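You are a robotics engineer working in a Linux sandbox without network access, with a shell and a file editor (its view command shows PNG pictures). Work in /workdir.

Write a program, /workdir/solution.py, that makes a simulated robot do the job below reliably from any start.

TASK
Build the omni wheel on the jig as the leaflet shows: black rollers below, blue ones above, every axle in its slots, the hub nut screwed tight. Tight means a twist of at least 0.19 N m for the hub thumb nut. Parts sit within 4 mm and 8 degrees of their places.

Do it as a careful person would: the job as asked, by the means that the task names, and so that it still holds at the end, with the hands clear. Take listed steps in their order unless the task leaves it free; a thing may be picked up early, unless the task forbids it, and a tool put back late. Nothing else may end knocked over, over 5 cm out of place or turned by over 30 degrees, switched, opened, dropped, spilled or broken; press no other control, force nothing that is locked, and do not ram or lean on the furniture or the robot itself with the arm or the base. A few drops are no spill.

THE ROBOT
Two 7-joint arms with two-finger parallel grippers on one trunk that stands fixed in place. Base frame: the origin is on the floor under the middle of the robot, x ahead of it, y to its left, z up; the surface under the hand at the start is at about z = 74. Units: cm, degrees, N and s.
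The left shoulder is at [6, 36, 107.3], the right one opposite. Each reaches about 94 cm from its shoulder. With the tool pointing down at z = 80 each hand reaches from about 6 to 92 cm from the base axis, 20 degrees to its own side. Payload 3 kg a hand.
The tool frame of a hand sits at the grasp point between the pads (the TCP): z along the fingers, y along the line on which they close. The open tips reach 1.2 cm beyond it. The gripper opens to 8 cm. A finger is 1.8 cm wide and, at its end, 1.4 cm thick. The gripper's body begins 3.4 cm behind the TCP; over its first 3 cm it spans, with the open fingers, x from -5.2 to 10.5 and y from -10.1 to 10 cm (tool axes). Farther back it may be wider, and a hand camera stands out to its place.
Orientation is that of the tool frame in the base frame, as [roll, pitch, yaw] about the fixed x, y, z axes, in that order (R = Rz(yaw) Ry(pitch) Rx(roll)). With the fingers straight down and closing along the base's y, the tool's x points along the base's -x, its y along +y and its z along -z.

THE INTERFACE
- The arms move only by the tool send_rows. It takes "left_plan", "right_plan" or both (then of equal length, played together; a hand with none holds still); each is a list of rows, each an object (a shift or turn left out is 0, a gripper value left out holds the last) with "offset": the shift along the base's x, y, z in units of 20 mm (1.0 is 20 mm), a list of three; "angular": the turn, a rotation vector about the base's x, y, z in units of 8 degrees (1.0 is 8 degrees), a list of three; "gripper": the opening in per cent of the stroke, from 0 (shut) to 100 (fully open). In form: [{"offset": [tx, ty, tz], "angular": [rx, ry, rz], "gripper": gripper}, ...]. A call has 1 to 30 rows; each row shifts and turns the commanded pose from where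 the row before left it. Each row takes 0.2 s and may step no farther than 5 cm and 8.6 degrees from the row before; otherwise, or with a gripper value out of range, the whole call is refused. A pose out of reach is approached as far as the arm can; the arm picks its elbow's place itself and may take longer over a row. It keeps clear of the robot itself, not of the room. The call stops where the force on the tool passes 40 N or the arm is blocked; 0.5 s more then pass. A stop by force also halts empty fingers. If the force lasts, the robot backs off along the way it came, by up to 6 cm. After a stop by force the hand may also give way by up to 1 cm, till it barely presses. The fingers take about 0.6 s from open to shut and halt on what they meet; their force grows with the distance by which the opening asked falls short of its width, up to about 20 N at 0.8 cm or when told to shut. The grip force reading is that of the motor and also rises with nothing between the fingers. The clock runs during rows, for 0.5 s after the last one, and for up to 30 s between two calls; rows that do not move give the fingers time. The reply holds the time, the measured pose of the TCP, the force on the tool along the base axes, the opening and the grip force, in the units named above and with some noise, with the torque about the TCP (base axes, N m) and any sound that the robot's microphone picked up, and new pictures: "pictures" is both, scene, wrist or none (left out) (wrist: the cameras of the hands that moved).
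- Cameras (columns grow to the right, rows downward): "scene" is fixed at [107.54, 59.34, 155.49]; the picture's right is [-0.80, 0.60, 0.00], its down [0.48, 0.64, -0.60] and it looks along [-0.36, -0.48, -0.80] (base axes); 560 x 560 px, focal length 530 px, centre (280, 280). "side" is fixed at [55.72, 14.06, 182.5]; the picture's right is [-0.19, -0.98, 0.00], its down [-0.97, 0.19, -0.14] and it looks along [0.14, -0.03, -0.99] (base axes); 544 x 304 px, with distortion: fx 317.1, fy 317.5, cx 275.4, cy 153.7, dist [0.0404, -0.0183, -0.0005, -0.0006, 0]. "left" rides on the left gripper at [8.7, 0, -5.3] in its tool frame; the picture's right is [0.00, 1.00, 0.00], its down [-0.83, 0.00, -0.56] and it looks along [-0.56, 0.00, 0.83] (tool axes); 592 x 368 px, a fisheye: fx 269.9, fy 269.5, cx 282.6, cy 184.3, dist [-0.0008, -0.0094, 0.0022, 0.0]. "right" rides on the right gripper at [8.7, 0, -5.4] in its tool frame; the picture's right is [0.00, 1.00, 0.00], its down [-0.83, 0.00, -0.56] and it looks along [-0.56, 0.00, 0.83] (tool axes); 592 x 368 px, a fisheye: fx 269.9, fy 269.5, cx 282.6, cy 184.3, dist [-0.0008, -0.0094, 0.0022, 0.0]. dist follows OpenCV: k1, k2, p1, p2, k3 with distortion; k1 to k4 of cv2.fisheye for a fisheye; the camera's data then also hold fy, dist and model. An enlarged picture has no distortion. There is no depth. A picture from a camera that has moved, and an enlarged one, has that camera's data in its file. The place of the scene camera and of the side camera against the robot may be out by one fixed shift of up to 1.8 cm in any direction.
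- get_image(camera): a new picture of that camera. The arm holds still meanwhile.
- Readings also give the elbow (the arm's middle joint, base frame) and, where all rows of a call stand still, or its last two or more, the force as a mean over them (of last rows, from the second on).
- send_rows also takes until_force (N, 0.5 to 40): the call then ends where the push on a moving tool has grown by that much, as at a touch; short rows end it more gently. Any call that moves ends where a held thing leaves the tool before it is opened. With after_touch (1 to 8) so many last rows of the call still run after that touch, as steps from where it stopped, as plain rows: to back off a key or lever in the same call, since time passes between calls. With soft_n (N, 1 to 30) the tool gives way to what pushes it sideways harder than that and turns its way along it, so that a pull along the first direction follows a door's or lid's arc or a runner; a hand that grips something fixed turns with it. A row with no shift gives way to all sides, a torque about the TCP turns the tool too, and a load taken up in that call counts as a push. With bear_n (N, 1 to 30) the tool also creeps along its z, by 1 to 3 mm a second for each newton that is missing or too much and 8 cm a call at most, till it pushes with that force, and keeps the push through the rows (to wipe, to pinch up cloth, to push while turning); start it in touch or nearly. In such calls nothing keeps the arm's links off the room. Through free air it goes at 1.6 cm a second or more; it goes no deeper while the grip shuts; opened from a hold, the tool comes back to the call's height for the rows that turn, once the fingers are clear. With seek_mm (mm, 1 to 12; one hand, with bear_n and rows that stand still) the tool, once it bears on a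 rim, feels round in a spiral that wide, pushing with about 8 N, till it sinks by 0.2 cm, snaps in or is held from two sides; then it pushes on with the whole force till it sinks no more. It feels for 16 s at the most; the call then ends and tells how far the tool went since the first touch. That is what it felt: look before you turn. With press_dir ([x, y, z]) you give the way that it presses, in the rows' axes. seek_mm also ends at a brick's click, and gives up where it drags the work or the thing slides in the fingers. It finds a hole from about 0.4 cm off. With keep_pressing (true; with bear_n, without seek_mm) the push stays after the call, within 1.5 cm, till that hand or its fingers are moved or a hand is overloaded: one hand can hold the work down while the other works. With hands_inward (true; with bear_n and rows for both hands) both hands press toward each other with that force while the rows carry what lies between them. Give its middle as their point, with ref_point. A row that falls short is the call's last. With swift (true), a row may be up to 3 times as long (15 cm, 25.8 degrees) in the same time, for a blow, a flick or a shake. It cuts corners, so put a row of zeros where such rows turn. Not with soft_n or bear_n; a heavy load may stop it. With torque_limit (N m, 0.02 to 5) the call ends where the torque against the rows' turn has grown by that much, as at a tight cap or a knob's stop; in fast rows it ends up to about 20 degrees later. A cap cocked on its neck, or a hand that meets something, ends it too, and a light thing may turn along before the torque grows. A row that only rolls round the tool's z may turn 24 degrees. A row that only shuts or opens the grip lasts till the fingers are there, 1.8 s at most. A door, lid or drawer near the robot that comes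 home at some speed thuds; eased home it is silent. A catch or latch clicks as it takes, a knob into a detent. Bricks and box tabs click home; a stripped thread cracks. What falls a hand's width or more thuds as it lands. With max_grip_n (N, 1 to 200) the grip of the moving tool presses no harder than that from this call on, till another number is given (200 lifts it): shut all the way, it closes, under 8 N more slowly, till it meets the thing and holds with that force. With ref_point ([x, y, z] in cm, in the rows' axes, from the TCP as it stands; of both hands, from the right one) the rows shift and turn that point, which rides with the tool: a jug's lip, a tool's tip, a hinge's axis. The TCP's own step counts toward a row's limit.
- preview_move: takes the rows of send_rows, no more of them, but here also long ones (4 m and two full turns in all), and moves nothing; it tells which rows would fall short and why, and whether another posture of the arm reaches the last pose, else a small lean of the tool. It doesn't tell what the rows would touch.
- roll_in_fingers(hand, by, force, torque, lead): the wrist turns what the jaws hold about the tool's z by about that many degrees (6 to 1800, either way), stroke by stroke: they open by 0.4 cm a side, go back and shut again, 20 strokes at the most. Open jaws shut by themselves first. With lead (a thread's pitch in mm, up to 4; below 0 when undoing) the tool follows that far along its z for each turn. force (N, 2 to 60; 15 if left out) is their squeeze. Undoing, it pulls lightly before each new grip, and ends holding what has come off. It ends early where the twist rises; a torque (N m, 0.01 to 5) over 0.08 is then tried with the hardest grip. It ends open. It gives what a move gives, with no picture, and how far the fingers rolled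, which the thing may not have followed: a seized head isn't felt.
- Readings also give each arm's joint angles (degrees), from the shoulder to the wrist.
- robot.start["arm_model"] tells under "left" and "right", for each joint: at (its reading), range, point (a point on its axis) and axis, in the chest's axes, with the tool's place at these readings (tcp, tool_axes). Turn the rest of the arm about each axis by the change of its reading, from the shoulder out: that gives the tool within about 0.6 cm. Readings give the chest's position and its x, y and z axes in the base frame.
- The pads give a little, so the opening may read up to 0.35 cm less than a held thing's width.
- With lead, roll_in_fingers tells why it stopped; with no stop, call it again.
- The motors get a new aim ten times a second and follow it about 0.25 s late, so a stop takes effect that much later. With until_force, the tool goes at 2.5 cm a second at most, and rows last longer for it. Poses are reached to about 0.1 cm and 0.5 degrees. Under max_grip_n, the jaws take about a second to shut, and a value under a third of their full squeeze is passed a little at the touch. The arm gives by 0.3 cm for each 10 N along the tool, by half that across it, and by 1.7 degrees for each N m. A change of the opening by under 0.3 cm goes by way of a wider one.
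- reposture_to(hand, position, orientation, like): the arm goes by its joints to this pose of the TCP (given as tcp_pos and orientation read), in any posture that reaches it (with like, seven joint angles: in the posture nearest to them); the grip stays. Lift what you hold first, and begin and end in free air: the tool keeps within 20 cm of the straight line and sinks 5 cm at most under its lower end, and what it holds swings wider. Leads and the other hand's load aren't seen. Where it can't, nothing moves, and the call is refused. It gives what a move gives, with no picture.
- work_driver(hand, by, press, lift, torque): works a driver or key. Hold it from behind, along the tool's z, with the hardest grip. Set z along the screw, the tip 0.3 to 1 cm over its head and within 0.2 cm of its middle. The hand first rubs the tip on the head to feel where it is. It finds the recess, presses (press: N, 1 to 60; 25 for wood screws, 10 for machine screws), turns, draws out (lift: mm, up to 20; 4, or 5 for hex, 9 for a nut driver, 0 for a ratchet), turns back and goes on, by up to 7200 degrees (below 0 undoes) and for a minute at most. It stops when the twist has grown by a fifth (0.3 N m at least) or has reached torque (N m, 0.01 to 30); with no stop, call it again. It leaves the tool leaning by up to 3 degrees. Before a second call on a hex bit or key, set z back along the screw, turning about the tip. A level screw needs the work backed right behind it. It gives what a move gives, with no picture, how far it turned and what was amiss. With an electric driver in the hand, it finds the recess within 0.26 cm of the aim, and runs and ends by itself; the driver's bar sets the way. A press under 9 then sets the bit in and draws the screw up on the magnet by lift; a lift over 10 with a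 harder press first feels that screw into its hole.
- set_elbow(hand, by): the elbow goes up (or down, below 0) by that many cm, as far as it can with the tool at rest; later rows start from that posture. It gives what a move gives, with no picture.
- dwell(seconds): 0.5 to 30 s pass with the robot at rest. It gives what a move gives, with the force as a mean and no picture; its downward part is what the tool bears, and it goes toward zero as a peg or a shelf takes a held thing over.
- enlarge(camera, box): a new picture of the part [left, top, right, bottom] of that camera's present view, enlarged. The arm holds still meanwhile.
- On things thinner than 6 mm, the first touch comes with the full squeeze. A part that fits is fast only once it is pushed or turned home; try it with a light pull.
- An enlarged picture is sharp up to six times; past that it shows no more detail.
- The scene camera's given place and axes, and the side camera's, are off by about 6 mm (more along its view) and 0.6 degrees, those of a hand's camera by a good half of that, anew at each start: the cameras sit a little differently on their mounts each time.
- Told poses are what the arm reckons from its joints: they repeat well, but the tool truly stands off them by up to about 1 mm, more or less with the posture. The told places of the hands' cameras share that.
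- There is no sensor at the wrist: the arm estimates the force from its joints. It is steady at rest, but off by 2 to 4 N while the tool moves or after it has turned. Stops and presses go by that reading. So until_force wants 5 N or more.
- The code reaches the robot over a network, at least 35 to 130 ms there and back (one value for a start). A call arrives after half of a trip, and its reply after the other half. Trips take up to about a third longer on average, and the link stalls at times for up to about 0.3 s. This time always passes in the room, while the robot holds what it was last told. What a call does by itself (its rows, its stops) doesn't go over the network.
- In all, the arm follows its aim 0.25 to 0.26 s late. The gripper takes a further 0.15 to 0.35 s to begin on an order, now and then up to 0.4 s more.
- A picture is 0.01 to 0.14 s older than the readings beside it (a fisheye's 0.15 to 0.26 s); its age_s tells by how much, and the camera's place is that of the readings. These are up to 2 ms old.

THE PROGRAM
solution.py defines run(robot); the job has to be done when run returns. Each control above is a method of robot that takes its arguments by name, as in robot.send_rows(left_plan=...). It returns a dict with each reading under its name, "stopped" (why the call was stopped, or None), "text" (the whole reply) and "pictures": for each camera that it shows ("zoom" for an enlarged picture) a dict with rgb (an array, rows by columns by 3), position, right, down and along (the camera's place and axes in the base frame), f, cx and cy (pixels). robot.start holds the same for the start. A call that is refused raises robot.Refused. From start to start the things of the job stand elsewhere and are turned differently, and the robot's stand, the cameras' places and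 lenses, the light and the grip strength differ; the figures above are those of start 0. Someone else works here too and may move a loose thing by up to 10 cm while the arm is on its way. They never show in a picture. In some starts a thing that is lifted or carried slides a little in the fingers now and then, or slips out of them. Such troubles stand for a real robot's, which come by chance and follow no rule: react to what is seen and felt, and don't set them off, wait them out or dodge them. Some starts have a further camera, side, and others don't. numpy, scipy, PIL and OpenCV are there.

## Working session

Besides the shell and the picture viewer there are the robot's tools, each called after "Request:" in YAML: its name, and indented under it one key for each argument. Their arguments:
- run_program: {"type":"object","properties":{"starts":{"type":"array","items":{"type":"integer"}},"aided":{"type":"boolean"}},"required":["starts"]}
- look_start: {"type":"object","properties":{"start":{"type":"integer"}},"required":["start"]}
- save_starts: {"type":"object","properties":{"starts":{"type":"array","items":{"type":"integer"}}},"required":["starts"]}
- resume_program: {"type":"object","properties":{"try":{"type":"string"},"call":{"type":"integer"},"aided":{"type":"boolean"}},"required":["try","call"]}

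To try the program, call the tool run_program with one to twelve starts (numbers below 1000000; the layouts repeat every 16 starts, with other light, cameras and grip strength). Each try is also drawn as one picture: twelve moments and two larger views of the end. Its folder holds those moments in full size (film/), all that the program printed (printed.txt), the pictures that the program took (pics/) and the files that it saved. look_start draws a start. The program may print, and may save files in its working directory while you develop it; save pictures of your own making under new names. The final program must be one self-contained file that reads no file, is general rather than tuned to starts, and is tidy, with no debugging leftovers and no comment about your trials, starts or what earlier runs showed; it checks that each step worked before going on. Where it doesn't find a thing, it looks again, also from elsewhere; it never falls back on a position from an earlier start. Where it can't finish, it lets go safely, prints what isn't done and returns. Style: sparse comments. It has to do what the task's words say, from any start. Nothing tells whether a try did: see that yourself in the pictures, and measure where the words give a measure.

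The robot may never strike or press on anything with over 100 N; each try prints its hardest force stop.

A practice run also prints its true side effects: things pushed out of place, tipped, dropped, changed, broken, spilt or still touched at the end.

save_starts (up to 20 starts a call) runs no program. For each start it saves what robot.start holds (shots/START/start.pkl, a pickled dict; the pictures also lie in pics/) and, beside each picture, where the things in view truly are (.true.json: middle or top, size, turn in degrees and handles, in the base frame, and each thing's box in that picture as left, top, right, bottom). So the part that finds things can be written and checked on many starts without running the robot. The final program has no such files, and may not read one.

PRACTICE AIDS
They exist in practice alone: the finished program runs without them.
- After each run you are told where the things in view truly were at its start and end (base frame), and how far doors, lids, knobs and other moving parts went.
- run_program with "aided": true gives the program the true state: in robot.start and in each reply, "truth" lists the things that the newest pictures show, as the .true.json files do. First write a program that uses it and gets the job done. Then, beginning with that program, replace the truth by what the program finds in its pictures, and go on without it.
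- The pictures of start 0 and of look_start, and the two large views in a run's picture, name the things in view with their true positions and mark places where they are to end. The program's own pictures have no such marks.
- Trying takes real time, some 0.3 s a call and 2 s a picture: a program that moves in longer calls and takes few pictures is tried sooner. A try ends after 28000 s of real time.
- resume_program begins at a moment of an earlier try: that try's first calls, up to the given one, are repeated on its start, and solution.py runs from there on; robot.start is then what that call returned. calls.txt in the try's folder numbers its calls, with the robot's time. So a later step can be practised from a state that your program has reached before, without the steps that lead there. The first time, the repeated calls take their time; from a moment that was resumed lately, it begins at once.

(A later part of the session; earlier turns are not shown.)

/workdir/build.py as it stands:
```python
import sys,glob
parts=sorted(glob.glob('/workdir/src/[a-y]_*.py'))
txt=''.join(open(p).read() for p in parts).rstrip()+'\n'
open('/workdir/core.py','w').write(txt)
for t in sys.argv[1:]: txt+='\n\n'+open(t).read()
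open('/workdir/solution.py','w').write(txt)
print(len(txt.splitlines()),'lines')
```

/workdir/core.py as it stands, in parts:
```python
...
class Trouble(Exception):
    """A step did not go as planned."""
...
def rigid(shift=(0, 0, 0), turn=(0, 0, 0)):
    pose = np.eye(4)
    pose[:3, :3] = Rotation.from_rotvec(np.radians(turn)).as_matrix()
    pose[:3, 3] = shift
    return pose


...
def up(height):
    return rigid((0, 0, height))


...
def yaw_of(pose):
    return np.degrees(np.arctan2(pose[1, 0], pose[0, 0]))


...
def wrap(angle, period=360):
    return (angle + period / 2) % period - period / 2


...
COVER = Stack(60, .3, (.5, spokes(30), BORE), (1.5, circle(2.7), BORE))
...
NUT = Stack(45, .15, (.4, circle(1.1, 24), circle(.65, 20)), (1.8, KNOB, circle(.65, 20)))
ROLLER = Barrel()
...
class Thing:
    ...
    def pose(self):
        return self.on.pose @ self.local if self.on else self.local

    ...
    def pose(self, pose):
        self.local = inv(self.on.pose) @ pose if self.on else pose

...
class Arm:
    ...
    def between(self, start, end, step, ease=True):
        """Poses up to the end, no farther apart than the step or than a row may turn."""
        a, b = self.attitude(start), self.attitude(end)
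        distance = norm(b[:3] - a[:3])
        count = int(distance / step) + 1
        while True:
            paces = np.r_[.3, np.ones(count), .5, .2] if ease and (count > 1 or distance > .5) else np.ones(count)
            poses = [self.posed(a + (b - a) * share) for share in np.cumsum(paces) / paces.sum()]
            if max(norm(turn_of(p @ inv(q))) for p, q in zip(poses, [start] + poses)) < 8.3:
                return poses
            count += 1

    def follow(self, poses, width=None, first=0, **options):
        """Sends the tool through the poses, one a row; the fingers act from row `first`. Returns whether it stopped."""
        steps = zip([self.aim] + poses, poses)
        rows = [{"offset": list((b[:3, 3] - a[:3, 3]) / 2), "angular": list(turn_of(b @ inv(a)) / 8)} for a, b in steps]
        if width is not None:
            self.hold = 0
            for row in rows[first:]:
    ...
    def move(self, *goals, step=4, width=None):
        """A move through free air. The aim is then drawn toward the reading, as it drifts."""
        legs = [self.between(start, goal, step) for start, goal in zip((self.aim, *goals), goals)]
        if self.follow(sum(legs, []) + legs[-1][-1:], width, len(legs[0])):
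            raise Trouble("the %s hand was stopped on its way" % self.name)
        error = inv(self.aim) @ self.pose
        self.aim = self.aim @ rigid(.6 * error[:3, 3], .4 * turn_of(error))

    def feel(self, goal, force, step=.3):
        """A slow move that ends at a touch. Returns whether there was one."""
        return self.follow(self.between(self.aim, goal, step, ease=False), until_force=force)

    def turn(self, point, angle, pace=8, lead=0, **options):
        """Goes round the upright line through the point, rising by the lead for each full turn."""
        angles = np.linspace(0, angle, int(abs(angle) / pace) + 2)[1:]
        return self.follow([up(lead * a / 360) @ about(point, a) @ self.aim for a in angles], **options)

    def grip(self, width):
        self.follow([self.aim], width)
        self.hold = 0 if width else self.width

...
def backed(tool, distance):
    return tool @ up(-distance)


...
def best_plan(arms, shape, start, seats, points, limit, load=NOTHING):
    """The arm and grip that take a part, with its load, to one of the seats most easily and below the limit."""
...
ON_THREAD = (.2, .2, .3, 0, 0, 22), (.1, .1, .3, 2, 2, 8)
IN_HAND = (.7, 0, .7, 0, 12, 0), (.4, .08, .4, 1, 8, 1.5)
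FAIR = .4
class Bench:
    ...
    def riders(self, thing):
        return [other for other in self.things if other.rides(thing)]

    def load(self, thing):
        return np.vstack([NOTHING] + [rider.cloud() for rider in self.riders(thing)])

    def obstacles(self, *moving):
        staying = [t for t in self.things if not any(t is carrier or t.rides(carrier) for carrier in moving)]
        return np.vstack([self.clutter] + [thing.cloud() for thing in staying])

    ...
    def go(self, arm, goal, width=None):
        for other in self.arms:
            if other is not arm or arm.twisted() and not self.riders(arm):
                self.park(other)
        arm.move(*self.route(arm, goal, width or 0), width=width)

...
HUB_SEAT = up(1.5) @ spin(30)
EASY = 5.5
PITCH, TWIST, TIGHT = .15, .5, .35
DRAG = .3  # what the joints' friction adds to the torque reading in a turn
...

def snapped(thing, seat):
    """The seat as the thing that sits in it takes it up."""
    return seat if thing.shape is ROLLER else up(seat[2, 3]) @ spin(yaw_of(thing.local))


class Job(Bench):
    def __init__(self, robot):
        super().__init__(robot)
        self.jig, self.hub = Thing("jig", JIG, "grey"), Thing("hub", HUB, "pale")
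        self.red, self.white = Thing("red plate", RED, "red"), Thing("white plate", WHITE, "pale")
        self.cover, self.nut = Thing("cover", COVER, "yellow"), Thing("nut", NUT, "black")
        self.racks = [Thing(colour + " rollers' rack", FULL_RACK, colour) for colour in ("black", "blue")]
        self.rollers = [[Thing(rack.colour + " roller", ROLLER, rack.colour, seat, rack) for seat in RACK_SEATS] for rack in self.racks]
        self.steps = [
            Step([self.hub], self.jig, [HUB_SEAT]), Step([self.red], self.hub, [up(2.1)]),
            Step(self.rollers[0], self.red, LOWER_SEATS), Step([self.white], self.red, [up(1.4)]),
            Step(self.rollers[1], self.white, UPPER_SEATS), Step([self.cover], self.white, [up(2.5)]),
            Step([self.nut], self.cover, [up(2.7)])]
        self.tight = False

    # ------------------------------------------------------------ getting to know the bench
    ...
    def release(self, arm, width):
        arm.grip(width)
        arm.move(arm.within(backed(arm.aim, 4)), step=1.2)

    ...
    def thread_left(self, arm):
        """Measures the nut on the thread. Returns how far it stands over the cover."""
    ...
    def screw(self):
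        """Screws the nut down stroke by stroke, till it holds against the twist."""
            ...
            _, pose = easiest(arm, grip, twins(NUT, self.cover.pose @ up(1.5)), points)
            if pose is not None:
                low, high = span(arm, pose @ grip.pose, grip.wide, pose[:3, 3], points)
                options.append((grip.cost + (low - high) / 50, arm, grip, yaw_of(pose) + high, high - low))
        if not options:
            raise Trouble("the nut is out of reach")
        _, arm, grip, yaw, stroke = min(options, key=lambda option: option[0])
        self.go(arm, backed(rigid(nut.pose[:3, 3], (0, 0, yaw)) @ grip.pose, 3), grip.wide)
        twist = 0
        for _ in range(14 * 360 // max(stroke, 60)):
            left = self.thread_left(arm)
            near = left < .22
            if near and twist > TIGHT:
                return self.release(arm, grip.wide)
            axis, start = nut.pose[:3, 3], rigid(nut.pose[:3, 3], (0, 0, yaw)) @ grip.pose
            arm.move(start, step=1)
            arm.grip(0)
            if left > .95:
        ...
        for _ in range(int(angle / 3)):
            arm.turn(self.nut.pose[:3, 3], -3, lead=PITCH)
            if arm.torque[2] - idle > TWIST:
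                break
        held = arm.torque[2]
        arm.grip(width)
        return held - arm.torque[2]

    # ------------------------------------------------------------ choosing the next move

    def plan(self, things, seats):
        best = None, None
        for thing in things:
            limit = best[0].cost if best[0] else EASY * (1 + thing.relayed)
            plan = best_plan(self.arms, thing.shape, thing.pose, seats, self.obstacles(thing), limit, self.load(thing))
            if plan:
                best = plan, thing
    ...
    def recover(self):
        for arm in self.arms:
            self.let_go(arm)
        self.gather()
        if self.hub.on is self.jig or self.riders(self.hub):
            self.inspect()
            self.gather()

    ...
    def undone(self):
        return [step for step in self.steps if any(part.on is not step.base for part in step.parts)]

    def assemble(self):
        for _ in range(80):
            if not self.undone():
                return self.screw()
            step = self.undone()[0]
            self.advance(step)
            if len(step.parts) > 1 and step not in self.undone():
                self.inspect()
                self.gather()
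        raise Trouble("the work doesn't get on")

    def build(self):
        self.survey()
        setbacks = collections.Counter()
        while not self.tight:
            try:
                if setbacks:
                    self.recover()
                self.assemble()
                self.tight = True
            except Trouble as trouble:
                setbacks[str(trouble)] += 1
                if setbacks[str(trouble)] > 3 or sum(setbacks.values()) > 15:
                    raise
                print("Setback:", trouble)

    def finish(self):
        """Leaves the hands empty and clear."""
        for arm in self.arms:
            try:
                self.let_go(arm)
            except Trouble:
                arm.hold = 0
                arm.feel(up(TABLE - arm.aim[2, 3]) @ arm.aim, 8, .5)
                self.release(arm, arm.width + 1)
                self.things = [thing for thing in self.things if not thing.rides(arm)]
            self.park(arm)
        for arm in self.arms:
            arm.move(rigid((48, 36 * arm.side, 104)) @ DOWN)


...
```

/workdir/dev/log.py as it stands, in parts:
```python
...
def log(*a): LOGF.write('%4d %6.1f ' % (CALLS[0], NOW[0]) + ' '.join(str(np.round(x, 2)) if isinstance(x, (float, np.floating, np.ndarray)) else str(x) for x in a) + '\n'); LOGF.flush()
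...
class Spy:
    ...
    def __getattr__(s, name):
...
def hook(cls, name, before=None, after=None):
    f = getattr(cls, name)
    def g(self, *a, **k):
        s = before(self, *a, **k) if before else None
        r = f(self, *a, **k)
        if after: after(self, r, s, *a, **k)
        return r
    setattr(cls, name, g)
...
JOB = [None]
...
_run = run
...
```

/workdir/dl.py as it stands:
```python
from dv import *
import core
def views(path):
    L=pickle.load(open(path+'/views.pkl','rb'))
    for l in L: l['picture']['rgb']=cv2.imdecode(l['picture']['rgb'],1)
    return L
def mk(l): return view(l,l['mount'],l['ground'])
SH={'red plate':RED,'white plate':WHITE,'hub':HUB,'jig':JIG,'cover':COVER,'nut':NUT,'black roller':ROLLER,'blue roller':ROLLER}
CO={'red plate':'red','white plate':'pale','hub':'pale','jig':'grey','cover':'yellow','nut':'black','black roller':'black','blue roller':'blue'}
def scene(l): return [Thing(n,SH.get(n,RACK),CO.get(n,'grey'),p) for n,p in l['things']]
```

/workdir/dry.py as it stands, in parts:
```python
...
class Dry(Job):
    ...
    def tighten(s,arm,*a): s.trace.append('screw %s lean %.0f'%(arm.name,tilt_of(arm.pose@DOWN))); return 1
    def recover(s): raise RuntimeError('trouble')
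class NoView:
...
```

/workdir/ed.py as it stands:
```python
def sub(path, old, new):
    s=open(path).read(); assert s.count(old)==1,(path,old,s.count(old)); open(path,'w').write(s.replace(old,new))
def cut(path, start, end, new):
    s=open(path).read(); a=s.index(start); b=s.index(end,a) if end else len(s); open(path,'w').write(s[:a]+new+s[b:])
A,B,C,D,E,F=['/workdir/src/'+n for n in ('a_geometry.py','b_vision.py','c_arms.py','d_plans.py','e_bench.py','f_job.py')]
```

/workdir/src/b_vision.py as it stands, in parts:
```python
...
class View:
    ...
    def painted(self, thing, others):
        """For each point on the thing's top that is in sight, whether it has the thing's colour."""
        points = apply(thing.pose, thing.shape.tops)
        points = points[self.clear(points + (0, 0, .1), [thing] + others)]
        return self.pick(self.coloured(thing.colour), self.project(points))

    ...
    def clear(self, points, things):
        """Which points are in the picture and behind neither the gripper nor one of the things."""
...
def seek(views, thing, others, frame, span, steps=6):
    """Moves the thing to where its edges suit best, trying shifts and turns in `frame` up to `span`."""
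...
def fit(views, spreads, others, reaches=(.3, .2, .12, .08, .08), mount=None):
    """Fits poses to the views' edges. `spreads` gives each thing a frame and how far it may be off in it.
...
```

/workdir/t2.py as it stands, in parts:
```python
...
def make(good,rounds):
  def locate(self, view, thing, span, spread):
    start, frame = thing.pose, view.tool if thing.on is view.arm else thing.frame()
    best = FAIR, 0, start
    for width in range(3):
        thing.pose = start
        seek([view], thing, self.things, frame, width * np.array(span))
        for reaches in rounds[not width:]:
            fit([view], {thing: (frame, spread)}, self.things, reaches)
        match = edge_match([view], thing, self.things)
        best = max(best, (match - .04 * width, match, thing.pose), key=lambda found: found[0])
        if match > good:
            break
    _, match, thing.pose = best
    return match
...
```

```bash
cd /workdir; export OMP_NUM_THREADS=1; cat > t.py <<'E'
from ed import *
sub(E,"IN_HAND = (.7, 0, .7, 0, 12, 0), (.4, .08, .4, 1, 8, 1.5)","IN_HAND = (.6, .12, .6, 0, 10, 2), (.4, .15, .4, 2, 8, 3)")
sub(E,"""            seek([view], thing, self.things, frame, width * np.array(span))
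            fit([view], {thing: (frame, spread)}, self.things, (.15, .12, .08, .06, .06))
""","""            if width:
                seek([view], thing, self.things, frame, width * np.array(span))
                fit([view], {thing: (frame, spread)}, self.things, (.25, .2, .2, .15, .15))
            fit([view], {thing: (frame, spread)}, self.things, (.15, .12, .08, .06, .06))
""")
cut(F,"        twist = 0\n        for _ in range(14","    # ------------------------------------------------------------ choosing",'''        firm = 0
        for _ in range(14 * 360 // max(stroke, 60)):
            near = self.thread_left(arm) < .22
            if near and firm > 1:
                return self.release(arm, grip.wide)
            axis, start = nut.pose[:3, 3], rigid(nut.pose[:3, 3], (0, 0, yaw)) @ grip.pose
            arm.move(start, step=1)
            if firm or self.spin_nut(arm, grip.wide, stroke - 45 * near, TWIST + DRAG * (not near)) or near:
                twist = self.tighten(arm, grip.wide, min(45, stroke - swept(start, arm.aim)))
                firm = firm + 1 if twist > TIGHT else 0
            arm.turn(axis, swept(start, arm.aim))
        raise Trouble("the nut doesn't run down its thread")

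    def spin_nut(self, arm, width, angle, limit):
        """One quick stroke. Returns whether the torque ended it."""
        arm.grip(0)
        if self.nut.local[2, 3] > 2.45:
            arm.follow([up(-.3) @ arm.aim])  # the thread takes only under a light push
        stopped = arm.turn(self.nut.pose[:3, 3], -angle, lead=PITCH, torque_limit=limit)
        arm.aim = arm.pose
        arm.grip(width)
        return stopped

    def tighten(self, arm, width, angle):
        """Creeps on with the nut by up to the angle. Returns the highest twist that it bore."""
        torques = [arm.torque[2]]
        arm.grip(0)
        while 3 * len(torques) <= angle and torques[-1] - torques[0] < TWIST:
            arm.turn(self.nut.pose[:3, 3], -3, lead=PITCH)
            torques.append(arm.torque[2])
        arm.grip(width)
        return max(torques) - max(torques[0], arm.torque[2])

    def centre(self):
        """Tightening leaves the wheel at the end of its play in the jig. This turns it back by the cover."""
        cover = self.cover
        plan = best_plan(self.arms, COVER, cover.pose, [cover.pose], self.obstacles(cover), 3 * EASY)
        if plan:
            arm, hold = plan.arm, inv(cover.pose) @ plan.take @ plan.grip.pose
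            self.go(arm, backed(cover.pose @ hold, 4), plan.grip.wide)
            self.thread_left(arm)
            if not arm.feel(cover.pose @ hold, 12, .5):
                arm.grip(0)
                arm.turn(cover.pose[:3, 3], -np.clip(wrap(yaw_of(inv(self.jig.pose @ HUB_SEAT) @ cover.pose), 60), -5, 0), 2)
            self.release(arm, plan.grip.wide)
            self.thread_left(arm)

''')
sub(F,"PITCH, TWIST, TIGHT = .15, .5, .35","PITCH, TWIST, TIGHT = .15, .45, .3")
sub(F,'''def snapped(thing, seat):''','''def swept(start, tool):
    """How far the tool has gone round clockwise."""
    return wrap(yaw_of(start @ inv(tool)) - 170) + 170


def snapped(thing, seat):''')
sub(F,"""            if not self.undone():
                return self.screw()
""","""            if not self.undone():
                self.screw()
                return self.centre()
""")
cut(F,"        while not self.tight:","    def finish",'''        while True:
            try:
                if setbacks:
                    self.recover()
                return self.assemble()
            except Trouble as trouble:
                key = str(trouble), sum(part.on is step.base for step in self.steps for part in step.parts)
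                setbacks[key] += 1
                if setbacks[key] > 4 or sum(setbacks.values()) > 30:
                    raise
                print("Setback:", trouble)

''')
sub(F,"        self.tight = False\n","")
E
python3 t.py; python3 build.py dev/log.py
cat > t.py <<'E'
from dl import *
for run,name in (('021_start53','cover'),('021_start62','cover'),('020_start34','cover'),('020_start40','red plate')):
    L=pickle.load(open('runs/'+run+'/views.pkl','rb')); out=[]
    for i,l in enumerate(L):
        T=scene(l); c=[t for t in T if t.name==name]
        if not c or c[0].pose[2,3]>75: continue
        l=dict(l,picture=dict(l['picture'],rgb=cv2.imdecode(l['picture']['rgb'],1))); v=mk(l); m=v.painted(c[0],[t for t in T if t is not c[0]])
        if len(m)>40: out.append('%d:%.1f'%(i+1,m.mean()))
    print(run,' '.join(out))
E
python3 t.py; grep -h "TROUBLE" runs/021_start{53,62,59}/log.txt; grep -h -A12 "TROUBLE" runs/021_start59/log.txt | grep FIND
```

```text
1657 lines
021_start53 15:0.9 16:0.9 17:0.9 62:0.9 63:0.8 103:0.3 106:0.9 107:1.0 110:1.0
021_start62 15:0.9 16:0.9 17:1.0 62:0.9 103:0.2 106:1.0 107:1.0 110:1.0
020_start34 78:0.7 79:0.7 80:0.3 81:0.7 82:0.3 131:0.2 134:1.0 135:1.0 138:1.0
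020_start40 9:0.8 10:0.9 11:0.9 12:0.8 17:1.0 18:1.0 19:1.0 21:0.3 24:1.0 25:1.0 28:0.9
 334  664.6 TROUBLE the cover isn't where it was
 333  670.1 TROUBLE the cover isn't where it was
 357  701.0 TROUBLE a part slipped from the left hand
 363  714.0 FIND [113, 114] nut  0.63 edge 0.65 col 0.89 [71.12  6.63 73.95  0.61  0.07 67.66] cpu 1.13
```

```bash
cd /workdir; cat > dev/drop.py <<'E'
DROP = {}; RNG = [None]
CHANCE = {'roller': .3, 'wheel': .3, 'other': .4}
def _rest(self, r, s, carrier):
    DROP.clear()
    if isinstance(carrier, Arm):
        kind = 'roller' if self.shape is ROLLER else 'wheel' if JOB[0].riders(self) else 'other'
        if RNG[0].random() < CHANCE[kind]:
            DROP.update(arm=carrier, rows=int(RNG[0].integers(2, 26)), name=self.name if kind != 'wheel' else kind)
hook(Thing, 'rest_on', after=_rest)
def _send(s, **k):
    send = Spy.__getattr__(s, 'send_rows')
    key = DROP and DROP['arm'].name + '_plan'
    if not DROP or key not in k or 'until_force' in k or DROP['arm'].hold < .3: return send(**k)
    rows, n, arm = k[key], DROP['rows'], DROP['arm']
    if n >= len(rows):
        DROP['rows'] -= len(rows) - 1
        return send(**k)
    rows = [dict(r, gripper=(arm.width + .7) / .08) if i >= n else r for i, r in enumerate(rows[:n + 4])]
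    r = send(**{key: rows + [{}] * 2}); log('DROP', DROP['name'], 'at', np.array(r[arm.name + '_tcp_pos'])); DROP.clear()
    return dict(send(**{key: [{'gripper': 0}]}), stopped='left the tool')
Spy.send_rows = _send
def undo(job):
    cover, nut = job.cover, job.nut
    plan = best_plan(job.arms, NUT, nut.pose, [nut.pose], job.obstacles(nut), 30); arm = plan.arm
    job.go(arm, backed(plan.take @ plan.grip.pose, 3), plan.grip.wide); job.thread_left(arm)
    arm.move(plan.take @ plan.grip.pose, step=1); arm.turn(nut.pose[:3, 3], 3)
    for target in (.22, .3, .4):
        idle = arm.torque[2]; arm.grip(0); T = []
        for _ in range(20):
            arm.turn(nut.pose[:3, 3], 1.5); T.append(idle - arm.torque[2])
            if T[-1] > target: break
        held = arm.torque[2]; arm.grip(plan.grip.wide); job.thread_left(arm)
        log('UNDO', np.array(T), 'borne', arm.torque[2] - held, 'nut yaw', yaw_of(nut.local))
    job.release(arm, plan.grip.wide)
_centre = Job.centre
def _both(job):
    _centre(job); CHANCE.update(other=0); log('UNDO start'); undo(job)
Job.centre = _both
def main(robot):
    RNG[0] = np.random.default_rng(int(robot.start['pictures']['left']['rgb'].sum()))
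    _run(robot)
E
python3 build.py dev/log.py dev/drop.py; sed -i 's/def recover(s): raise/def centre(s): s.robot.target=s.cover; s.robot.shut=5.4; n=s.robot.calls; super().centre(); s.trace.append("centre%d"%(s.robot.calls-n))\n    def recover(s): raise/' dry.py; export OMP_NUM_THREADS=1; python3 dry.py 0 0 2 6 | cut -c1-250
```

```text
1700 lines
2 [83.   9.1] relay hubR1 hubL2 redL1 kL1 kL1 kL1 (-60 L14) kL1 (-60 L8) kL1 (-60 L2) kL1 whiR4 bL0 bL1 bR1 (-60 L15) bR1 (-60 L9) bR1 (-60 L3) bR1 covL2 relay nutR0 nutL4 screw left lean 10 screw left lean 10 centre6 | 784s cpu 40
     room -0.74 nut [83.   9.1 83.1 -5.  -8.7 34.3]
6 [78. -1.] hubR2 redL0 kL1 kR1 kL1 kR1 (-120 R3) kL1 kR2 whiR0 bR0 bR0 bL1 (-180 R4) bR0 bR0 bL1 covL2 relay nutR9 nutR1 screw right lean 0 screw right lean 0 centre6 | 712s cpu 44
     room -0.74 nut [78.  -1.  83.1 10.  -0.  19.1]
```

Request:
run_program:
  starts: [64,65,67,68,69,71,73,75]

```text
start 64: the program ran to its end; ended at 1181 s after 597 calls; force stops 0; side effects: none; picture: runs/022_start64/film.png
truly, at the start (base frame, cm): wheel hub middle [77.6, 1.6, 78.3], turned 95.0 degrees; red spoke plate middle [85.3, 21.8, 74.7], turned 163.0 degrees; white spoke plate middle [85.6, -11.9, 75.2], turned -94.0 degrees; yellow cover plate middle [79.0, 40.6, 74.7], turned -91.0 degrees; black roller middle [62.0, 36.5, 75.6], turned -90.0 degrees; black roller middle [62.0, 31.9, 75.6], turned -90.0 degrees; black roller middle [62.0, 27.3, 75.6], turned -90.0 degrees; black roller middle [62.0, 22.7, 75.6], turned -90.0 degrees; black roller middle [62.0, 18.1, 75.6], turned -90.0 degrees; black roller middle [62.0, 13.5, 75.6], turned -90.0 degrees; blue roller middle [62.0, 4.5, 75.6], turned -90.0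 degrees; blue roller middle [62.0, -0.1, 75.6], turned -90.0 degrees; blue roller middle [62.0, -4.7, 75.6], turned -90.0 degrees; blue roller middle [62.0, -9.3, 75.6], turned -90.0 degrees; blue roller middle [62.0, -13.9, 75.6], turned -90.0 degrees; blue roller middle [62.0, -18.5, 75.6], turned -90.0 degrees
truly, at the end (base frame, cm): wheel hub middle [78.0, 9.0, 79.7], turned 153.0 degrees; red spoke plate middle [78.0, 9.0, 78.3], turned -85.0 degrees; white spoke plate middle [78.0, 9.0, 80.2], turned 155.0 degrees; yellow cover plate middle [78.0, 9.0, 82.2], turned -144.0 degrees; black roller middle [78.6, 2.6, 78.5], turned -85.0 degrees; black roller middle [72.8, 5.3, 78.5], turned -145.0 degrees; black roller middle [72.2, 11.6, 78.5], turned -26.0 degrees; black roller middle [77.4, 15.3, 78.5], turned 95.0 degrees; black roller middle [83.3, 12.6, 78.5], turned 34.0 degrees; black roller middle [83.8, 6.2, 78.5], turned -25.0 degrees; blue roller middle [80.7, 14.8, 81.0], turned 65.0 degrees; blue roller middle [81.7, 3.8, 81.0], turned 125.0 degrees; blue roller middle [74.3, 14.2, 81.0], turned 125.0 degrees; blue roller middle [84.3, 9.6, 81.0], turned 5.0 degrees; blue roller middle [71.7, 8.3, 81.0], turned -175.0 degrees; blue roller middle [75.4, 3.1, 81.0], turned -115.0 degrees
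Setback: a part slipped from the left hand
Setback: a part slipped from the left hand
Setback: a part slipped from the left hand
Setback: a part slipped from the right hand
Setback: the wheel was stopped as it was turned
Setback: a part slipped from the left hand
The wheel is built and its nut is tight.

start 65: the program ran to its end; ended at 1368 s after 644 calls; force stops 0; side effects: none; picture: runs/022_start65/film.png
truly, at the start (base frame, cm): wheel hub middle [83.5, -23.2, 78.3], turned 8.0 degrees; red spoke plate middle [77.4, 23.0, 74.7], turned 53.0 degrees; white spoke plate middle [80.8, -6.5, 75.2], turned -122.0 degrees; yellow cover plate middle [74.0, 42.5, 74.7], turned -90.0 degrees; black roller middle [62.0, 36.5, 75.6], turned -90.0 degrees; black roller middle [62.0, 31.9, 75.6], turned -90.0 degrees; black roller middle [62.0, 27.3, 75.6], turned -90.0 degrees; black roller middle [62.0, 22.7, 75.6], turned -90.0 degrees; black roller middle [62.0, 18.1, 75.6], turned -90.0 degrees; black roller middle [62.0, 13.5, 75.6], turned -90.0 degrees; blue roller middle [62.0, 4.5, 75.6], turned -90.0 degrees; blue roller middle [62.0, -0.1, 75.6], turned -90.0 degrees; blue roller middle [62.0, -4.7, 75.6], turned -90.0 degrees; blue roller middle [62.0, -9.3, 75.6], turned -90.0 degrees; blue roller middle [62.0, -13.9, 75.6], turned -90.0 degrees; blue roller middle [62.0, -18.5, 75.6], turned -90.0 degrees
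truly, at the end (base frame, cm): wheel hub middle [78.0, 9.0, 79.7], turned -27.0 degrees; red spoke plate middle [78.0, 9.0, 78.3], turned 95.0 degrees; white spoke plate middle [78.0, 9.0, 80.2], turned 95.0 degrees; yellow cover plate middle [78.0, 9.0, 82.2], turned -145.0 degrees; black roller middle [83.8, 6.3, 78.5], turned -25.0 degrees; black roller middle [78.6, 2.6, 78.5], turned -85.0 degrees; black roller middle [72.8, 5.3, 78.5], turned 35.0 degrees; black roller middle [77.4, 15.3, 78.5], turned 95.0 degrees; black roller middle [72.3, 11.7, 78.5], turned 155.0 degrees; black roller middle [83.2, 12.7, 78.5], turned 35.0 degrees; blue roller middle [81.7, 3.8, 81.0], turned 126.0 degrees; blue roller middle [74.3, 14.2, 81.0], turned 125.0 degrees; blue roller middle [80.7, 14.8, 81.0], turned 65.0 degrees; blue roller middle [84.3, 9.6, 81.0], turned 5.0 degrees; blue roller middle [71.7, 8.3, 81.0], turned -175.0 degrees; blue roller middle [75.4, 3.2, 81.0], turned -115.0 degrees
Setback: the right hand was stopped on its way
Setback: a part slipped from the right hand
Setback: a part slipped from the left hand
Setback: a part slipped from the left hand
Setback: a part slipped from the left hand
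Setback: a part slipped from the left hand
The wheel is built and its nut is tight.

start 67: the program ran to its end; ended at 1710 s after 805 calls; force stops 0; side effects: none; picture: runs/022_start67/film.png
truly, at the start (base frame, cm): wheel hub middle [94.0, -42.3, 78.3], turned 25.0 degrees; red spoke plate middle [78.8, 8.1, 74.7], turned -34.0 degrees; white spoke plate middle [80.1, -23.5, 75.2], turned 54.0 degrees; yellow cover plate middle [75.6, 27.4, 74.7], turned -90.0 degrees; black roller middle [62.0, 21.6, 75.6], turned -90.0 degrees; black roller middle [62.0, 17.0, 75.6], turned -90.0 degrees; black roller middle [62.0, 12.4, 75.6], turned -90.0 degrees; black roller middle [62.0, 7.8, 75.6], turned -90.0 degrees; black roller middle [62.0, 3.2, 75.6], turned -90.0 degrees; black roller middle [62.0, -1.4, 75.6], turned -90.0 degrees; blue roller middle [62.0, -10.4, 75.6], turned -90.0 degrees; blue roller middle [62.0, -15.0, 75.6], turned -90.0 degrees; blue roller middle [62.0, -19.6, 75.6], turned -90.0 degrees; blue roller middle [62.0, -24.2, 75.6], turned -90.0 degrees; blue roller middle [62.0, -28.8, 75.6], turned -90.0 degrees; blue roller middle [62.0, -33.4, 75.6], turned -90.0 degrees
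truly, at the end (base frame, cm): wheel hub middle [78.0, -6.0, 79.7], turned 34.0 degrees; red spoke plate middle [78.0, -6.0, 78.3], turned -25.0 degrees; white spoke plate middle [78.0, -6.0, 80.2], turned -25.0 degrees; yellow cover plate middle [78.0, -6.0, 82.2], turned -84.0 degrees; black roller middle [83.8, -8.7, 78.5], turned -25.0 degrees; black roller middle [72.8, -9.7, 78.5], turned 35.0 degrees; black roller middle [77.4, 0.4, 78.5], turned 95.0 degrees; black roller middle [72.2, -3.4, 78.5], turned 155.0 degrees; black roller middle [83.2, -2.4, 78.5], turned 35.0 degrees; black roller middle [78.5, -12.4, 78.5], turned -84.0 degrees; blue roller middle [81.7, -11.2, 81.0], turned -55.0 degrees; blue roller middle [75.3, -11.8, 81.0], turned 66.0 degrees; blue roller middle [71.7, -6.6, 81.0], turned -175.0 degrees; blue roller middle [74.3, -0.8, 81.0], turned -55.0 degrees; blue roller middle [84.3, -5.4, 81.0], turned -175.0 degrees; blue roller middle [80.6, -0.2, 81.0], turned -115.0 degrees
Setback: a part slipped from the left hand
Setback: a part slipped from the left hand
Setback: a part slipped from the left hand
Setback: a part slipped from the left hand
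Setback: the red plate isn't where it was
Setback: a part slipped from the right hand
Setback: the right hand was stopped on its way
Setback: a part slipped from the left hand
Setback: a part slipped from the right hand
Setback: a part slipped from the right hand
Setback: a part slipped from the right hand
Setback: a part slipped from the right hand
Setback: a part slipped from the right hand
The wheel is built and its nut is tight.

start 68: the program ran to its end; ended at 1247 s after 613 calls; force stops 0; side effects: none; picture: runs/022_start68/film.png
truly, at the start (base frame, cm): wheel hub middle [83.7, -26.5, 78.3], turned 151.0 degrees; red spoke plate middle [83.4, 19.0, 74.7], turned 158.0 degrees; white spoke plate middle [82.3, -9.7, 75.2], turned 38.0 degrees; yellow cover plate middle [79.6, 38.9, 74.7], turned 168.0 degrees; black roller middle [62.0, 31.5, 75.6], turned -90.0 degrees; black roller middle [62.0, 26.9, 75.6], turned -90.0 degrees; black roller middle [62.0, 22.3, 75.6], turned -90.0 degrees; black roller middle [62.0, 17.7, 75.6], turned -90.0 degrees; black roller middle [62.0, 13.1, 75.6], turned -90.0 degrees; black roller middle [62.0, 8.5, 75.6], turned -90.0 degrees; blue roller middle [62.0, -0.5, 75.6], turned -90.0 degrees; blue roller middle [62.0, -5.1, 75.6], turned -90.0 degrees; blue roller middle [62.0, -9.7, 75.6], turned -90.0 degrees; blue roller middle [62.0, -14.3, 75.6], turned -90.0 degrees; blue roller middle [62.0, -18.9, 75.6], turned -90.0 degrees; blue roller middle [62.0, -23.5, 75.6], turned -90.0 degrees
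truly, at the end (base frame, cm): wheel hub middle [78.0, 4.0, 79.7], turned -87.0 degrees; red spoke plate middle [78.0, 4.0, 78.3], turned -25.0 degrees; white spoke plate middle [78.0, 4.0, 80.2], turned -85.0 degrees; yellow cover plate middle [78.0, 4.0, 82.2], turned 155.0 degrees; black roller middle [83.8, 1.3, 78.5], turned -25.0 degrees; black roller middle [72.7, 0.3, 78.5], turned 35.0 degrees; black roller middle [77.4, 10.4, 78.5], turned 94.0 degrees; black roller middle [72.2, 6.7, 78.5], turned 155.0 degrees; black roller middle [83.2, 7.6, 78.5], turned 34.0 degrees; black roller middle [78.4, -2.4, 78.5], turned 95.0 degrees; blue roller middle [74.4, 9.2, 81.0], turned 125.0 degrees; blue roller middle [84.3, 4.5, 81.0], turned 5.0 degrees; blue roller middle [81.7, -1.3, 81.0], turned 124.0 degrees; blue roller middle [75.3, -1.8, 81.0], turned 65.0 degrees; blue roller middle [71.7, 3.4, 81.0], turned 5.0 degrees; blue roller middle [80.7, 9.8, 81.0], turned -116.0 degrees
Setback: a part slipped from the left hand
Setback: a part slipped from the right hand
Setback: a part slipped from the right hand
Setback: a part slipped from the right hand
The wheel is built and its nut is tight.

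start 69: the program ran to its end; ended at 1595 s after 749 calls; force stops 0; side effects: none; picture: runs/022_start69/film.png
truly, at the start (base frame, cm): wheel hub middle [71.9, -28.1, 78.3], turned -47.0 degrees; red spoke plate middle [74.6, 18.1, 74.7], turned 174.0 degrees; white spoke plate middle [75.6, -11.3, 75.2], turned 11.0 degrees; yellow cover plate middle [78.2, 36.6, 74.7], turned 100.0 degrees; black roller middle [62.0, 31.6, 75.6], turned -90.0 degrees; black roller middle [62.0, 27.0, 75.6], turned -90.0 degrees; black roller middle [62.0, 22.4, 75.6], turned -90.0 degrees; black roller middle [62.0, 17.8, 75.6], turned -90.0 degrees; black roller middle [62.0, 13.2, 75.6], turned -90.0 degrees; black roller middle [62.0, 8.6, 75.6], turned -90.0 degrees; blue roller middle [62.0, -0.4, 75.6], turned -90.0 degrees; blue roller middle [62.0, -5.0, 75.6], turned -90.0 degrees; blue roller middle [62.0, -9.6, 75.6], turned -90.0 degrees; blue roller middle [62.0, -14.2, 75.6], turned -90.0 degrees; blue roller middle [62.0, -18.8, 75.6], turned -90.0 degrees; blue roller middle [62.0, -23.4, 75.6], turned -90.0 degrees
truly, at the end (base frame, cm): wheel hub middle [78.0, 4.0, 79.7], turned 34.0 degrees; red spoke plate middle [78.0, 4.0, 78.3], turned 155.0 degrees; white spoke plate middle [78.0, 4.0, 80.2], turned -145.0 degrees; yellow cover plate middle [78.0, 4.0, 82.2], turned 35.0 degrees; black roller middle [78.5, -2.3, 78.5], turned 95.0 degrees; black roller middle [72.2, 6.7, 78.5], turned -25.0 degrees; black roller middle [77.4, 10.4, 78.5], turned 95.0 degrees; black roller middle [83.2, 7.7, 78.5], turned 35.0 degrees; black roller middle [83.7, 1.3, 78.5], turned -25.0 degrees; black roller middle [72.9, 0.3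, 78.5], turned 35.0 degrees; blue roller middle [84.4, 4.5, 81.0], turned 5.0 degrees; blue roller middle [81.6, -1.2, 81.0], turned 125.0 degrees; blue roller middle [75.3, -1.7, 81.0], turned 65.0 degrees; blue roller middle [71.7, 3.5, 81.0], turned 5.0 degrees; blue roller middle [74.3, 9.2, 81.0], turned 125.0 degrees; blue roller middle [80.7, 9.8, 81.0], turned -115.0 degrees
Setback: a part slipped from the left hand
Setback: a part slipped from the left hand
Setback: a part slipped from the left hand
Setback: a part slipped from the left hand
Setback: the wheel was stopped as it was turned
Setback: the left hand was stopped on its way
Setback: a part slipped from the right hand
Setback: a part slipped from the left hand
Setback: a part slipped from the right hand
Setback: a part slipped from the right hand
The wheel is built and its nut is tight.

start 71: the program ran to its end; ended at 1157 s after 443 calls; force stops 0; side effects: none; picture: runs/022_start71/film.png
truly, at the start (base frame, cm): wheel hub middle [66.4, -25.9, 78.3], turned -10.0 degrees; red spoke plate middle [78.2, 31.5, 74.7], turned 37.0 degrees; white spoke plate middle [81.0, -2.3, 75.2], turned 58.0 degrees; yellow cover plate middle [74.4, 53.2, 74.7], turned -178.0 degrees; black roller middle [62.0, 41.6, 75.6], turned -90.0 degrees; black roller middle [62.0, 37.0, 75.6], turned -90.0 degrees; black roller middle [62.0, 32.4, 75.6], turned -90.0 degrees; black roller middle [62.0, 27.8, 75.6], turned -90.0 degrees; black roller middle [62.0, 23.2, 75.6], turned -90.0 degrees; black roller middle [62.0, 18.6, 75.6], turned -90.0 degrees; blue roller middle [62.0, 9.6, 75.6], turned -90.0 degrees; blue roller middle [62.0, 5.0, 75.6], turned -90.0 degrees; blue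 roller middle [62.0, 0.4, 75.6], turned -90.0 degrees; blue roller middle [62.0, -4.2, 75.6], turned -90.0 degrees; blue roller middle [62.0, -8.8, 75.6], turned -90.0 degrees; blue roller middle [62.0, -13.4, 75.6], turned -90.0 degrees
truly, at the end (base frame, cm): wheel hub middle [78.0, 15.9, 80.5], turned 140.0 degrees; red spoke plate middle [78.0, 15.2, 79.3], turned 73.0 degrees; white spoke plate middle [78.0, 16.1, 80.9], turned -40.0 degrees; yellow cover plate middle [74.4, 53.2, 74.7], turned -178.0 degrees; black roller middle [82.5, 11.5, 81.7], turned -45.0 degrees; black roller middle [71.8, 13.9, 80.3], turned 38.0 degrees; black roller middle [76.3, 10.0, 82.6], turned 103.0 degrees; black roller middle [73.4, 19.2, 77.1], turned 134.0 degrees; black roller middle [84.1, 16.8, 78.6], turned 119.0 degrees; black roller middle [79.5, 20.7, 76.3], turned -95.0 degrees; blue roller middle [84.1, 15.3, 82.4], turned 160.0 degrees; blue roller middle [76.1, 21.9, 78.4], turned 105.0 degrees; blue roller middle [71.8, 18.0, 80.7], turned 160.0 degrees; blue roller middle [82.4, 20.6, 79.2], turned -146.0 degrees; blue roller middle [62.0, -8.8, 75.6], turned -90.0 degrees; blue roller middle [62.0, -13.4, 75.6], turned -90.0 degrees
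Setback: a part slipped from the left hand
Setback: the black roller is out of reach
Setback: the black roller is out of reach
Setback: a part slipped from the left hand
Setback: a part slipped from the left hand
Setback: a part slipped from the left hand
Setback: a part slipped from the left hand
Setback: the hub isn't seen on the jig
Setback: the hub isn't seen on the jig
Setback: the hub isn't seen on the jig
Setback: the hub isn't seen on the jig
Stopped: the hub isn't seen on the jig. Not done: hub, blue rollers, cover, nut, tightening the nut.

start 73: the program ran to its end; ended at 1036 s after 408 calls; force stops 0; side effects: none; picture: runs/022_start73/film.png
truly, at the start (base frame, cm): wheel hub middle [69.4, -18.0, 78.3], turned -3.0 degrees; red spoke plate middle [77.8, 18.4, 74.7], turned 32.0 degrees; white spoke plate middle [83.2, -18.2, 75.2], turned -164.0 degrees; yellow cover plate middle [74.8, 38.0, 74.7], turned -90.0 degrees; black roller middle [62.0, 31.5, 75.6], turned -90.0 degrees; black roller middle [62.0, 26.9, 75.6], turned -90.0 degrees; black roller middle [62.0, 22.3, 75.6], turned -90.0 degrees; black roller middle [62.0, 17.7, 75.6], turned -90.0 degrees; black roller middle [62.0, 13.1, 75.6], turned -90.0 degrees; black roller middle [62.0, 8.5, 75.6], turned -90.0 degrees; blue roller middle [62.0, -0.5, 75.6], turned -90.0 degrees; blue roller middle [62.0, -5.1, 75.6], turned -90.0 degrees; blue roller middle [62.0, -9.7, 75.6], turned -90.0 degrees; blue roller middle [62.0, -14.3, 75.6], turned -90.0 degrees; blue roller middle [62.0, -18.9, 75.6], turned -90.0 degrees; blue roller middle [62.0, -23.5, 75.6], turned -90.0 degrees
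truly, at the end (base frame, cm): wheel hub middle [76.4, 4.8, 80.5], turned -162.0 degrees; red spoke plate middle [77.0, 4.4, 79.3], turned -161.0 degrees; white spoke plate middle [76.1, 4.9, 80.9], turned 132.0 degrees; yellow cover plate middle [74.8, 38.0, 74.7], turned -90.0 degrees; black roller middle [78.8, 10.6, 78.9], turned 65.0 degrees; black roller middle [80.6, 0.3, 82.5], turned 133.0 degrees; black roller middle [71.2, 2.7, 77.0], turned -152.0 degrees; black roller middle [74.9, -1.5, 80.0], turned -101.0 degrees; black roller middle [73.1, 8.8, 76.6], turned 124.0 degrees; black roller middle [82.4, 6.5, 81.8], turned -167.0 degrees; blue roller middle [74.6, 11.0, 79.5], turned -62.0 degrees; blue roller middle [80.0, 9.7, 82.6], turned -141.0 degrees; blue roller middle [62.0, -9.7, 75.6], turned -90.0 degrees; blue roller middle [62.0, -14.3, 75.6], turned -90.0 degrees; blue roller middle [71.4, 0.6, 80.6], turned 54.0 degrees; blue roller middle [70.3, 6.5, 78.5], turned -12.0 degrees
Setback: a part slipped from the left hand
Setback: a part slipped from the left hand
Setback: a part slipped from the left hand
Setback: a part slipped from the left hand
Setback: a part slipped from the left hand
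Setback: the hub isn't seen on the jig
Setback: the hub isn't seen on the jig
Setback: the hub isn't seen on the jig
Setback: the hub isn't seen on the jig
Stopped: the hub isn't seen on the jig. Not done: hub, blue rollers, cover, nut, tightening the nut.

start 75: the program ran to its end; ended at 1389 s after 676 calls; force stops 0; side effects: none; picture: runs/022_start75/film.png
truly, at the start (base frame, cm): wheel hub middle [90.7, -21.0, 78.3], turned -35.0 degrees; red spoke plate middle [76.3, 30.7, 74.7], turned -74.0 degrees; white spoke plate middle [77.2, -6.0, 75.2], turned -79.0 degrees; yellow cover plate middle [76.8, 50.0, 74.7], turned 96.0 degrees; black roller middle [62.0, 41.6, 75.6], turned -90.0 degrees; black roller middle [62.0, 37.0, 75.6], turned -90.0 degrees; black roller middle [62.0, 32.4, 75.6], turned -90.0 degrees; black roller middle [62.0, 27.8, 75.6], turned -90.0 degrees; black roller middle [62.0, 23.2, 75.6], turned -90.0 degrees; black roller middle [62.0, 18.6, 75.6], turned -90.0 degrees; blue roller middle [62.0, 9.6, 75.6], turned -90.0 degrees; blue roller middle [62.0, 5.0, 75.6], turned -90.0 degrees; blue roller middle [62.0, 0.4, 75.6], turned -90.0 degrees; blue roller middle [62.0, -4.2, 75.6], turned -90.0 degrees; blue roller middle [62.0, -8.8, 75.6], turned -90.0 degrees; blue roller middle [62.0, -13.4, 75.6], turned -90.0 degrees
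truly, at the end (base frame, cm): wheel hub middle [78.0, 14.0, 79.7], turned 34.0 degrees; red spoke plate middle [78.0, 14.0, 78.3], turned -86.0 degrees; white spoke plate middle [78.0, 14.0, 80.2], turned 154.0 degrees; yellow cover plate middle [78.0, 14.0, 82.2], turned 35.0 degrees; black roller middle [78.4, 7.6, 78.5], turned -87.0 degrees; black roller middle [72.3, 16.8, 78.5], turned -26.0 degrees; black roller middle [72.7, 10.4, 78.5], turned -147.0 degrees; black roller middle [77.5, 20.3, 78.5], turned 94.0 degrees; black roller middle [83.3, 17.5, 78.5], turned -146.0 degrees; black roller middle [83.7, 11.1, 78.5], turned 154.0 degrees; blue roller middle [80.8, 19.7, 81.0], turned 64.0 degrees; blue roller middle [81.5, 8.7, 81.0], turned 124.0 degrees; blue roller middle [74.4, 19.3, 81.0], turned 124.0 degrees; blue roller middle [84.3, 14.4, 81.0], turned -176.0 degrees; blue roller middle [71.6, 13.5, 81.0], turned -176.0 degrees; blue roller middle [75.2, 8.3, 81.0], turned -116.0 degrees
Setback: a part slipped from the left hand
Setback: the wheel was stopped as it was turned
Setback: a part slipped from the left hand
Setback: a part slipped from the left hand
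Setback: a part slipped from the left hand
Setback: a part slipped from the left hand
Setback: a part slipped from the left hand
The wheel is built and its nut is tight.
```

```bash
cd /workdir; for s in 64 65 67 68 69 75; do echo "== $s: $(grep -E 'LEFT|TWIST |torque grew' runs/022_start$s/log.txt | awk '{ if ($3=="LEFT") printf "L%s ", $4; else if ($3=="TWIST") printf "T%s ", $4; else printf "! " }' | sed 's/.* L0.[2-9][0-9]* //')"; grep "UNDO \[" runs/022_start$s/log.txt | sed 's/  */ /g; s/.*UNDO//' | cut -c1-170; done
```

```text
== 64: L0.09 ! T0.55 L0.05 T0.53 L0.01 L0.04 L0.04 L0.03 L0.03 L0.05 L0.05 
 [ 0.11 0.09 0.05 -0.02 0.03 0.23] borne 0.05 nut yaw -14.18
 [0.03 0.24 0.28 0.29 0.35] borne 0.54 nut yaw -10.77
 [0.15 0.35 0.34 0.39 0.33 0.37 0.36 0.32 0.37 0.38 0.35 0.28 0.19 0.2 0.13 0.21 0.25 0.13 0.21 0.06] borne 0.04 nut yaw -26.68
== 65: L0.09 ! T0.42 L0.05 T0.45 L0.04 L0.05 L0.05 L0.04 L0.04 L0.04 L0.05 
 [0.05 0.04 0.08 0.09 0.27] borne 0.18 nut yaw -75.45
 [0.34] borne 0.31 nut yaw -75.35
 [0.23 0.22 0.24 0.2 0.23 0.26 0.17 0.22 0.23 0.08 0.02 0.04 0.21 0.38 0.37 0.39 0.43] borne 0.41 nut yaw -70.62
== 67: L0.12 ! T0.54 L0.05 T0.46 L0.04 L0.05 L0.05 L0.03 L0.04 L0.04 L0.06 
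 [-0.04 0. -0.04 -0.03 0.21 0.17 0.17 0.17 0.38] borne 0.37 nut yaw 144.06
 [0.37] borne 0.3 nut yaw 144.39
 [0.33 0.3 0.33 0.3 0.37 0.25 0.21 0.17 0.22 0.19 0.2 0.2 0.15 0.15 0.15 0.08 0.12 0.12 0.12 0.08] borne 0.03 nut yaw 129.44
== 68: T0.05 L0.07 ! T0.61 L0.05 T0.58 L0.05 L0.05 L0.05 L0.05 L0.04 L0.05 L0.06 
 [0.1 0.07 0.02 0.2 0.2 0.25] borne 0.16 nut yaw -119.9
 [0.23 0.32] borne 0.34 nut yaw -118.66
 [ 0.24 0.18 0.23 0.23 0.23 0.18 0.15 0.17 0.15 0.05 0.06 0.01 0.03 -0.06 -0.03 0. -0.06 -0.09 -0.11 -0.11] borne 0.04 nut yaw -133.55
== 69: T0.12 L0.07 ! T0.58 L0.03 T0.7 L0.03 L0.03 L0.03 L0.02 L0.04 L0.03 L0.05 
 [-0.03 -0.01 0.09 0.17 0.04 0.27] borne 0.36 nut yaw -84.45
 [0.53] borne 0.3 nut yaw -84.3
 [ 0.23 0.2 0.29 0.22 0.23 0.29 0.17 0.13 0.21 0.09 0.16 0.15 0.05 0.09 0.01 -0.07 0.04 0.01 -0.14 0.06] borne 0.25 nut yaw -99.22
== 75: L0.12 T0.44 L0.05 T0.37 L0.04 L0.05 L0.05 L0.04 L0.04 L0.04 L0.04 
 [-0.03 0.02 0.01 0.09 -0.02 0.02 0.03 0.33] borne 0.31 nut yaw 135.6
 [0.37] borne 0.45 nut yaw 136.16
 [0.2 0.27 0.17 0.11 0.28 0.48] borne 0.71 nut yaw 144.29
```

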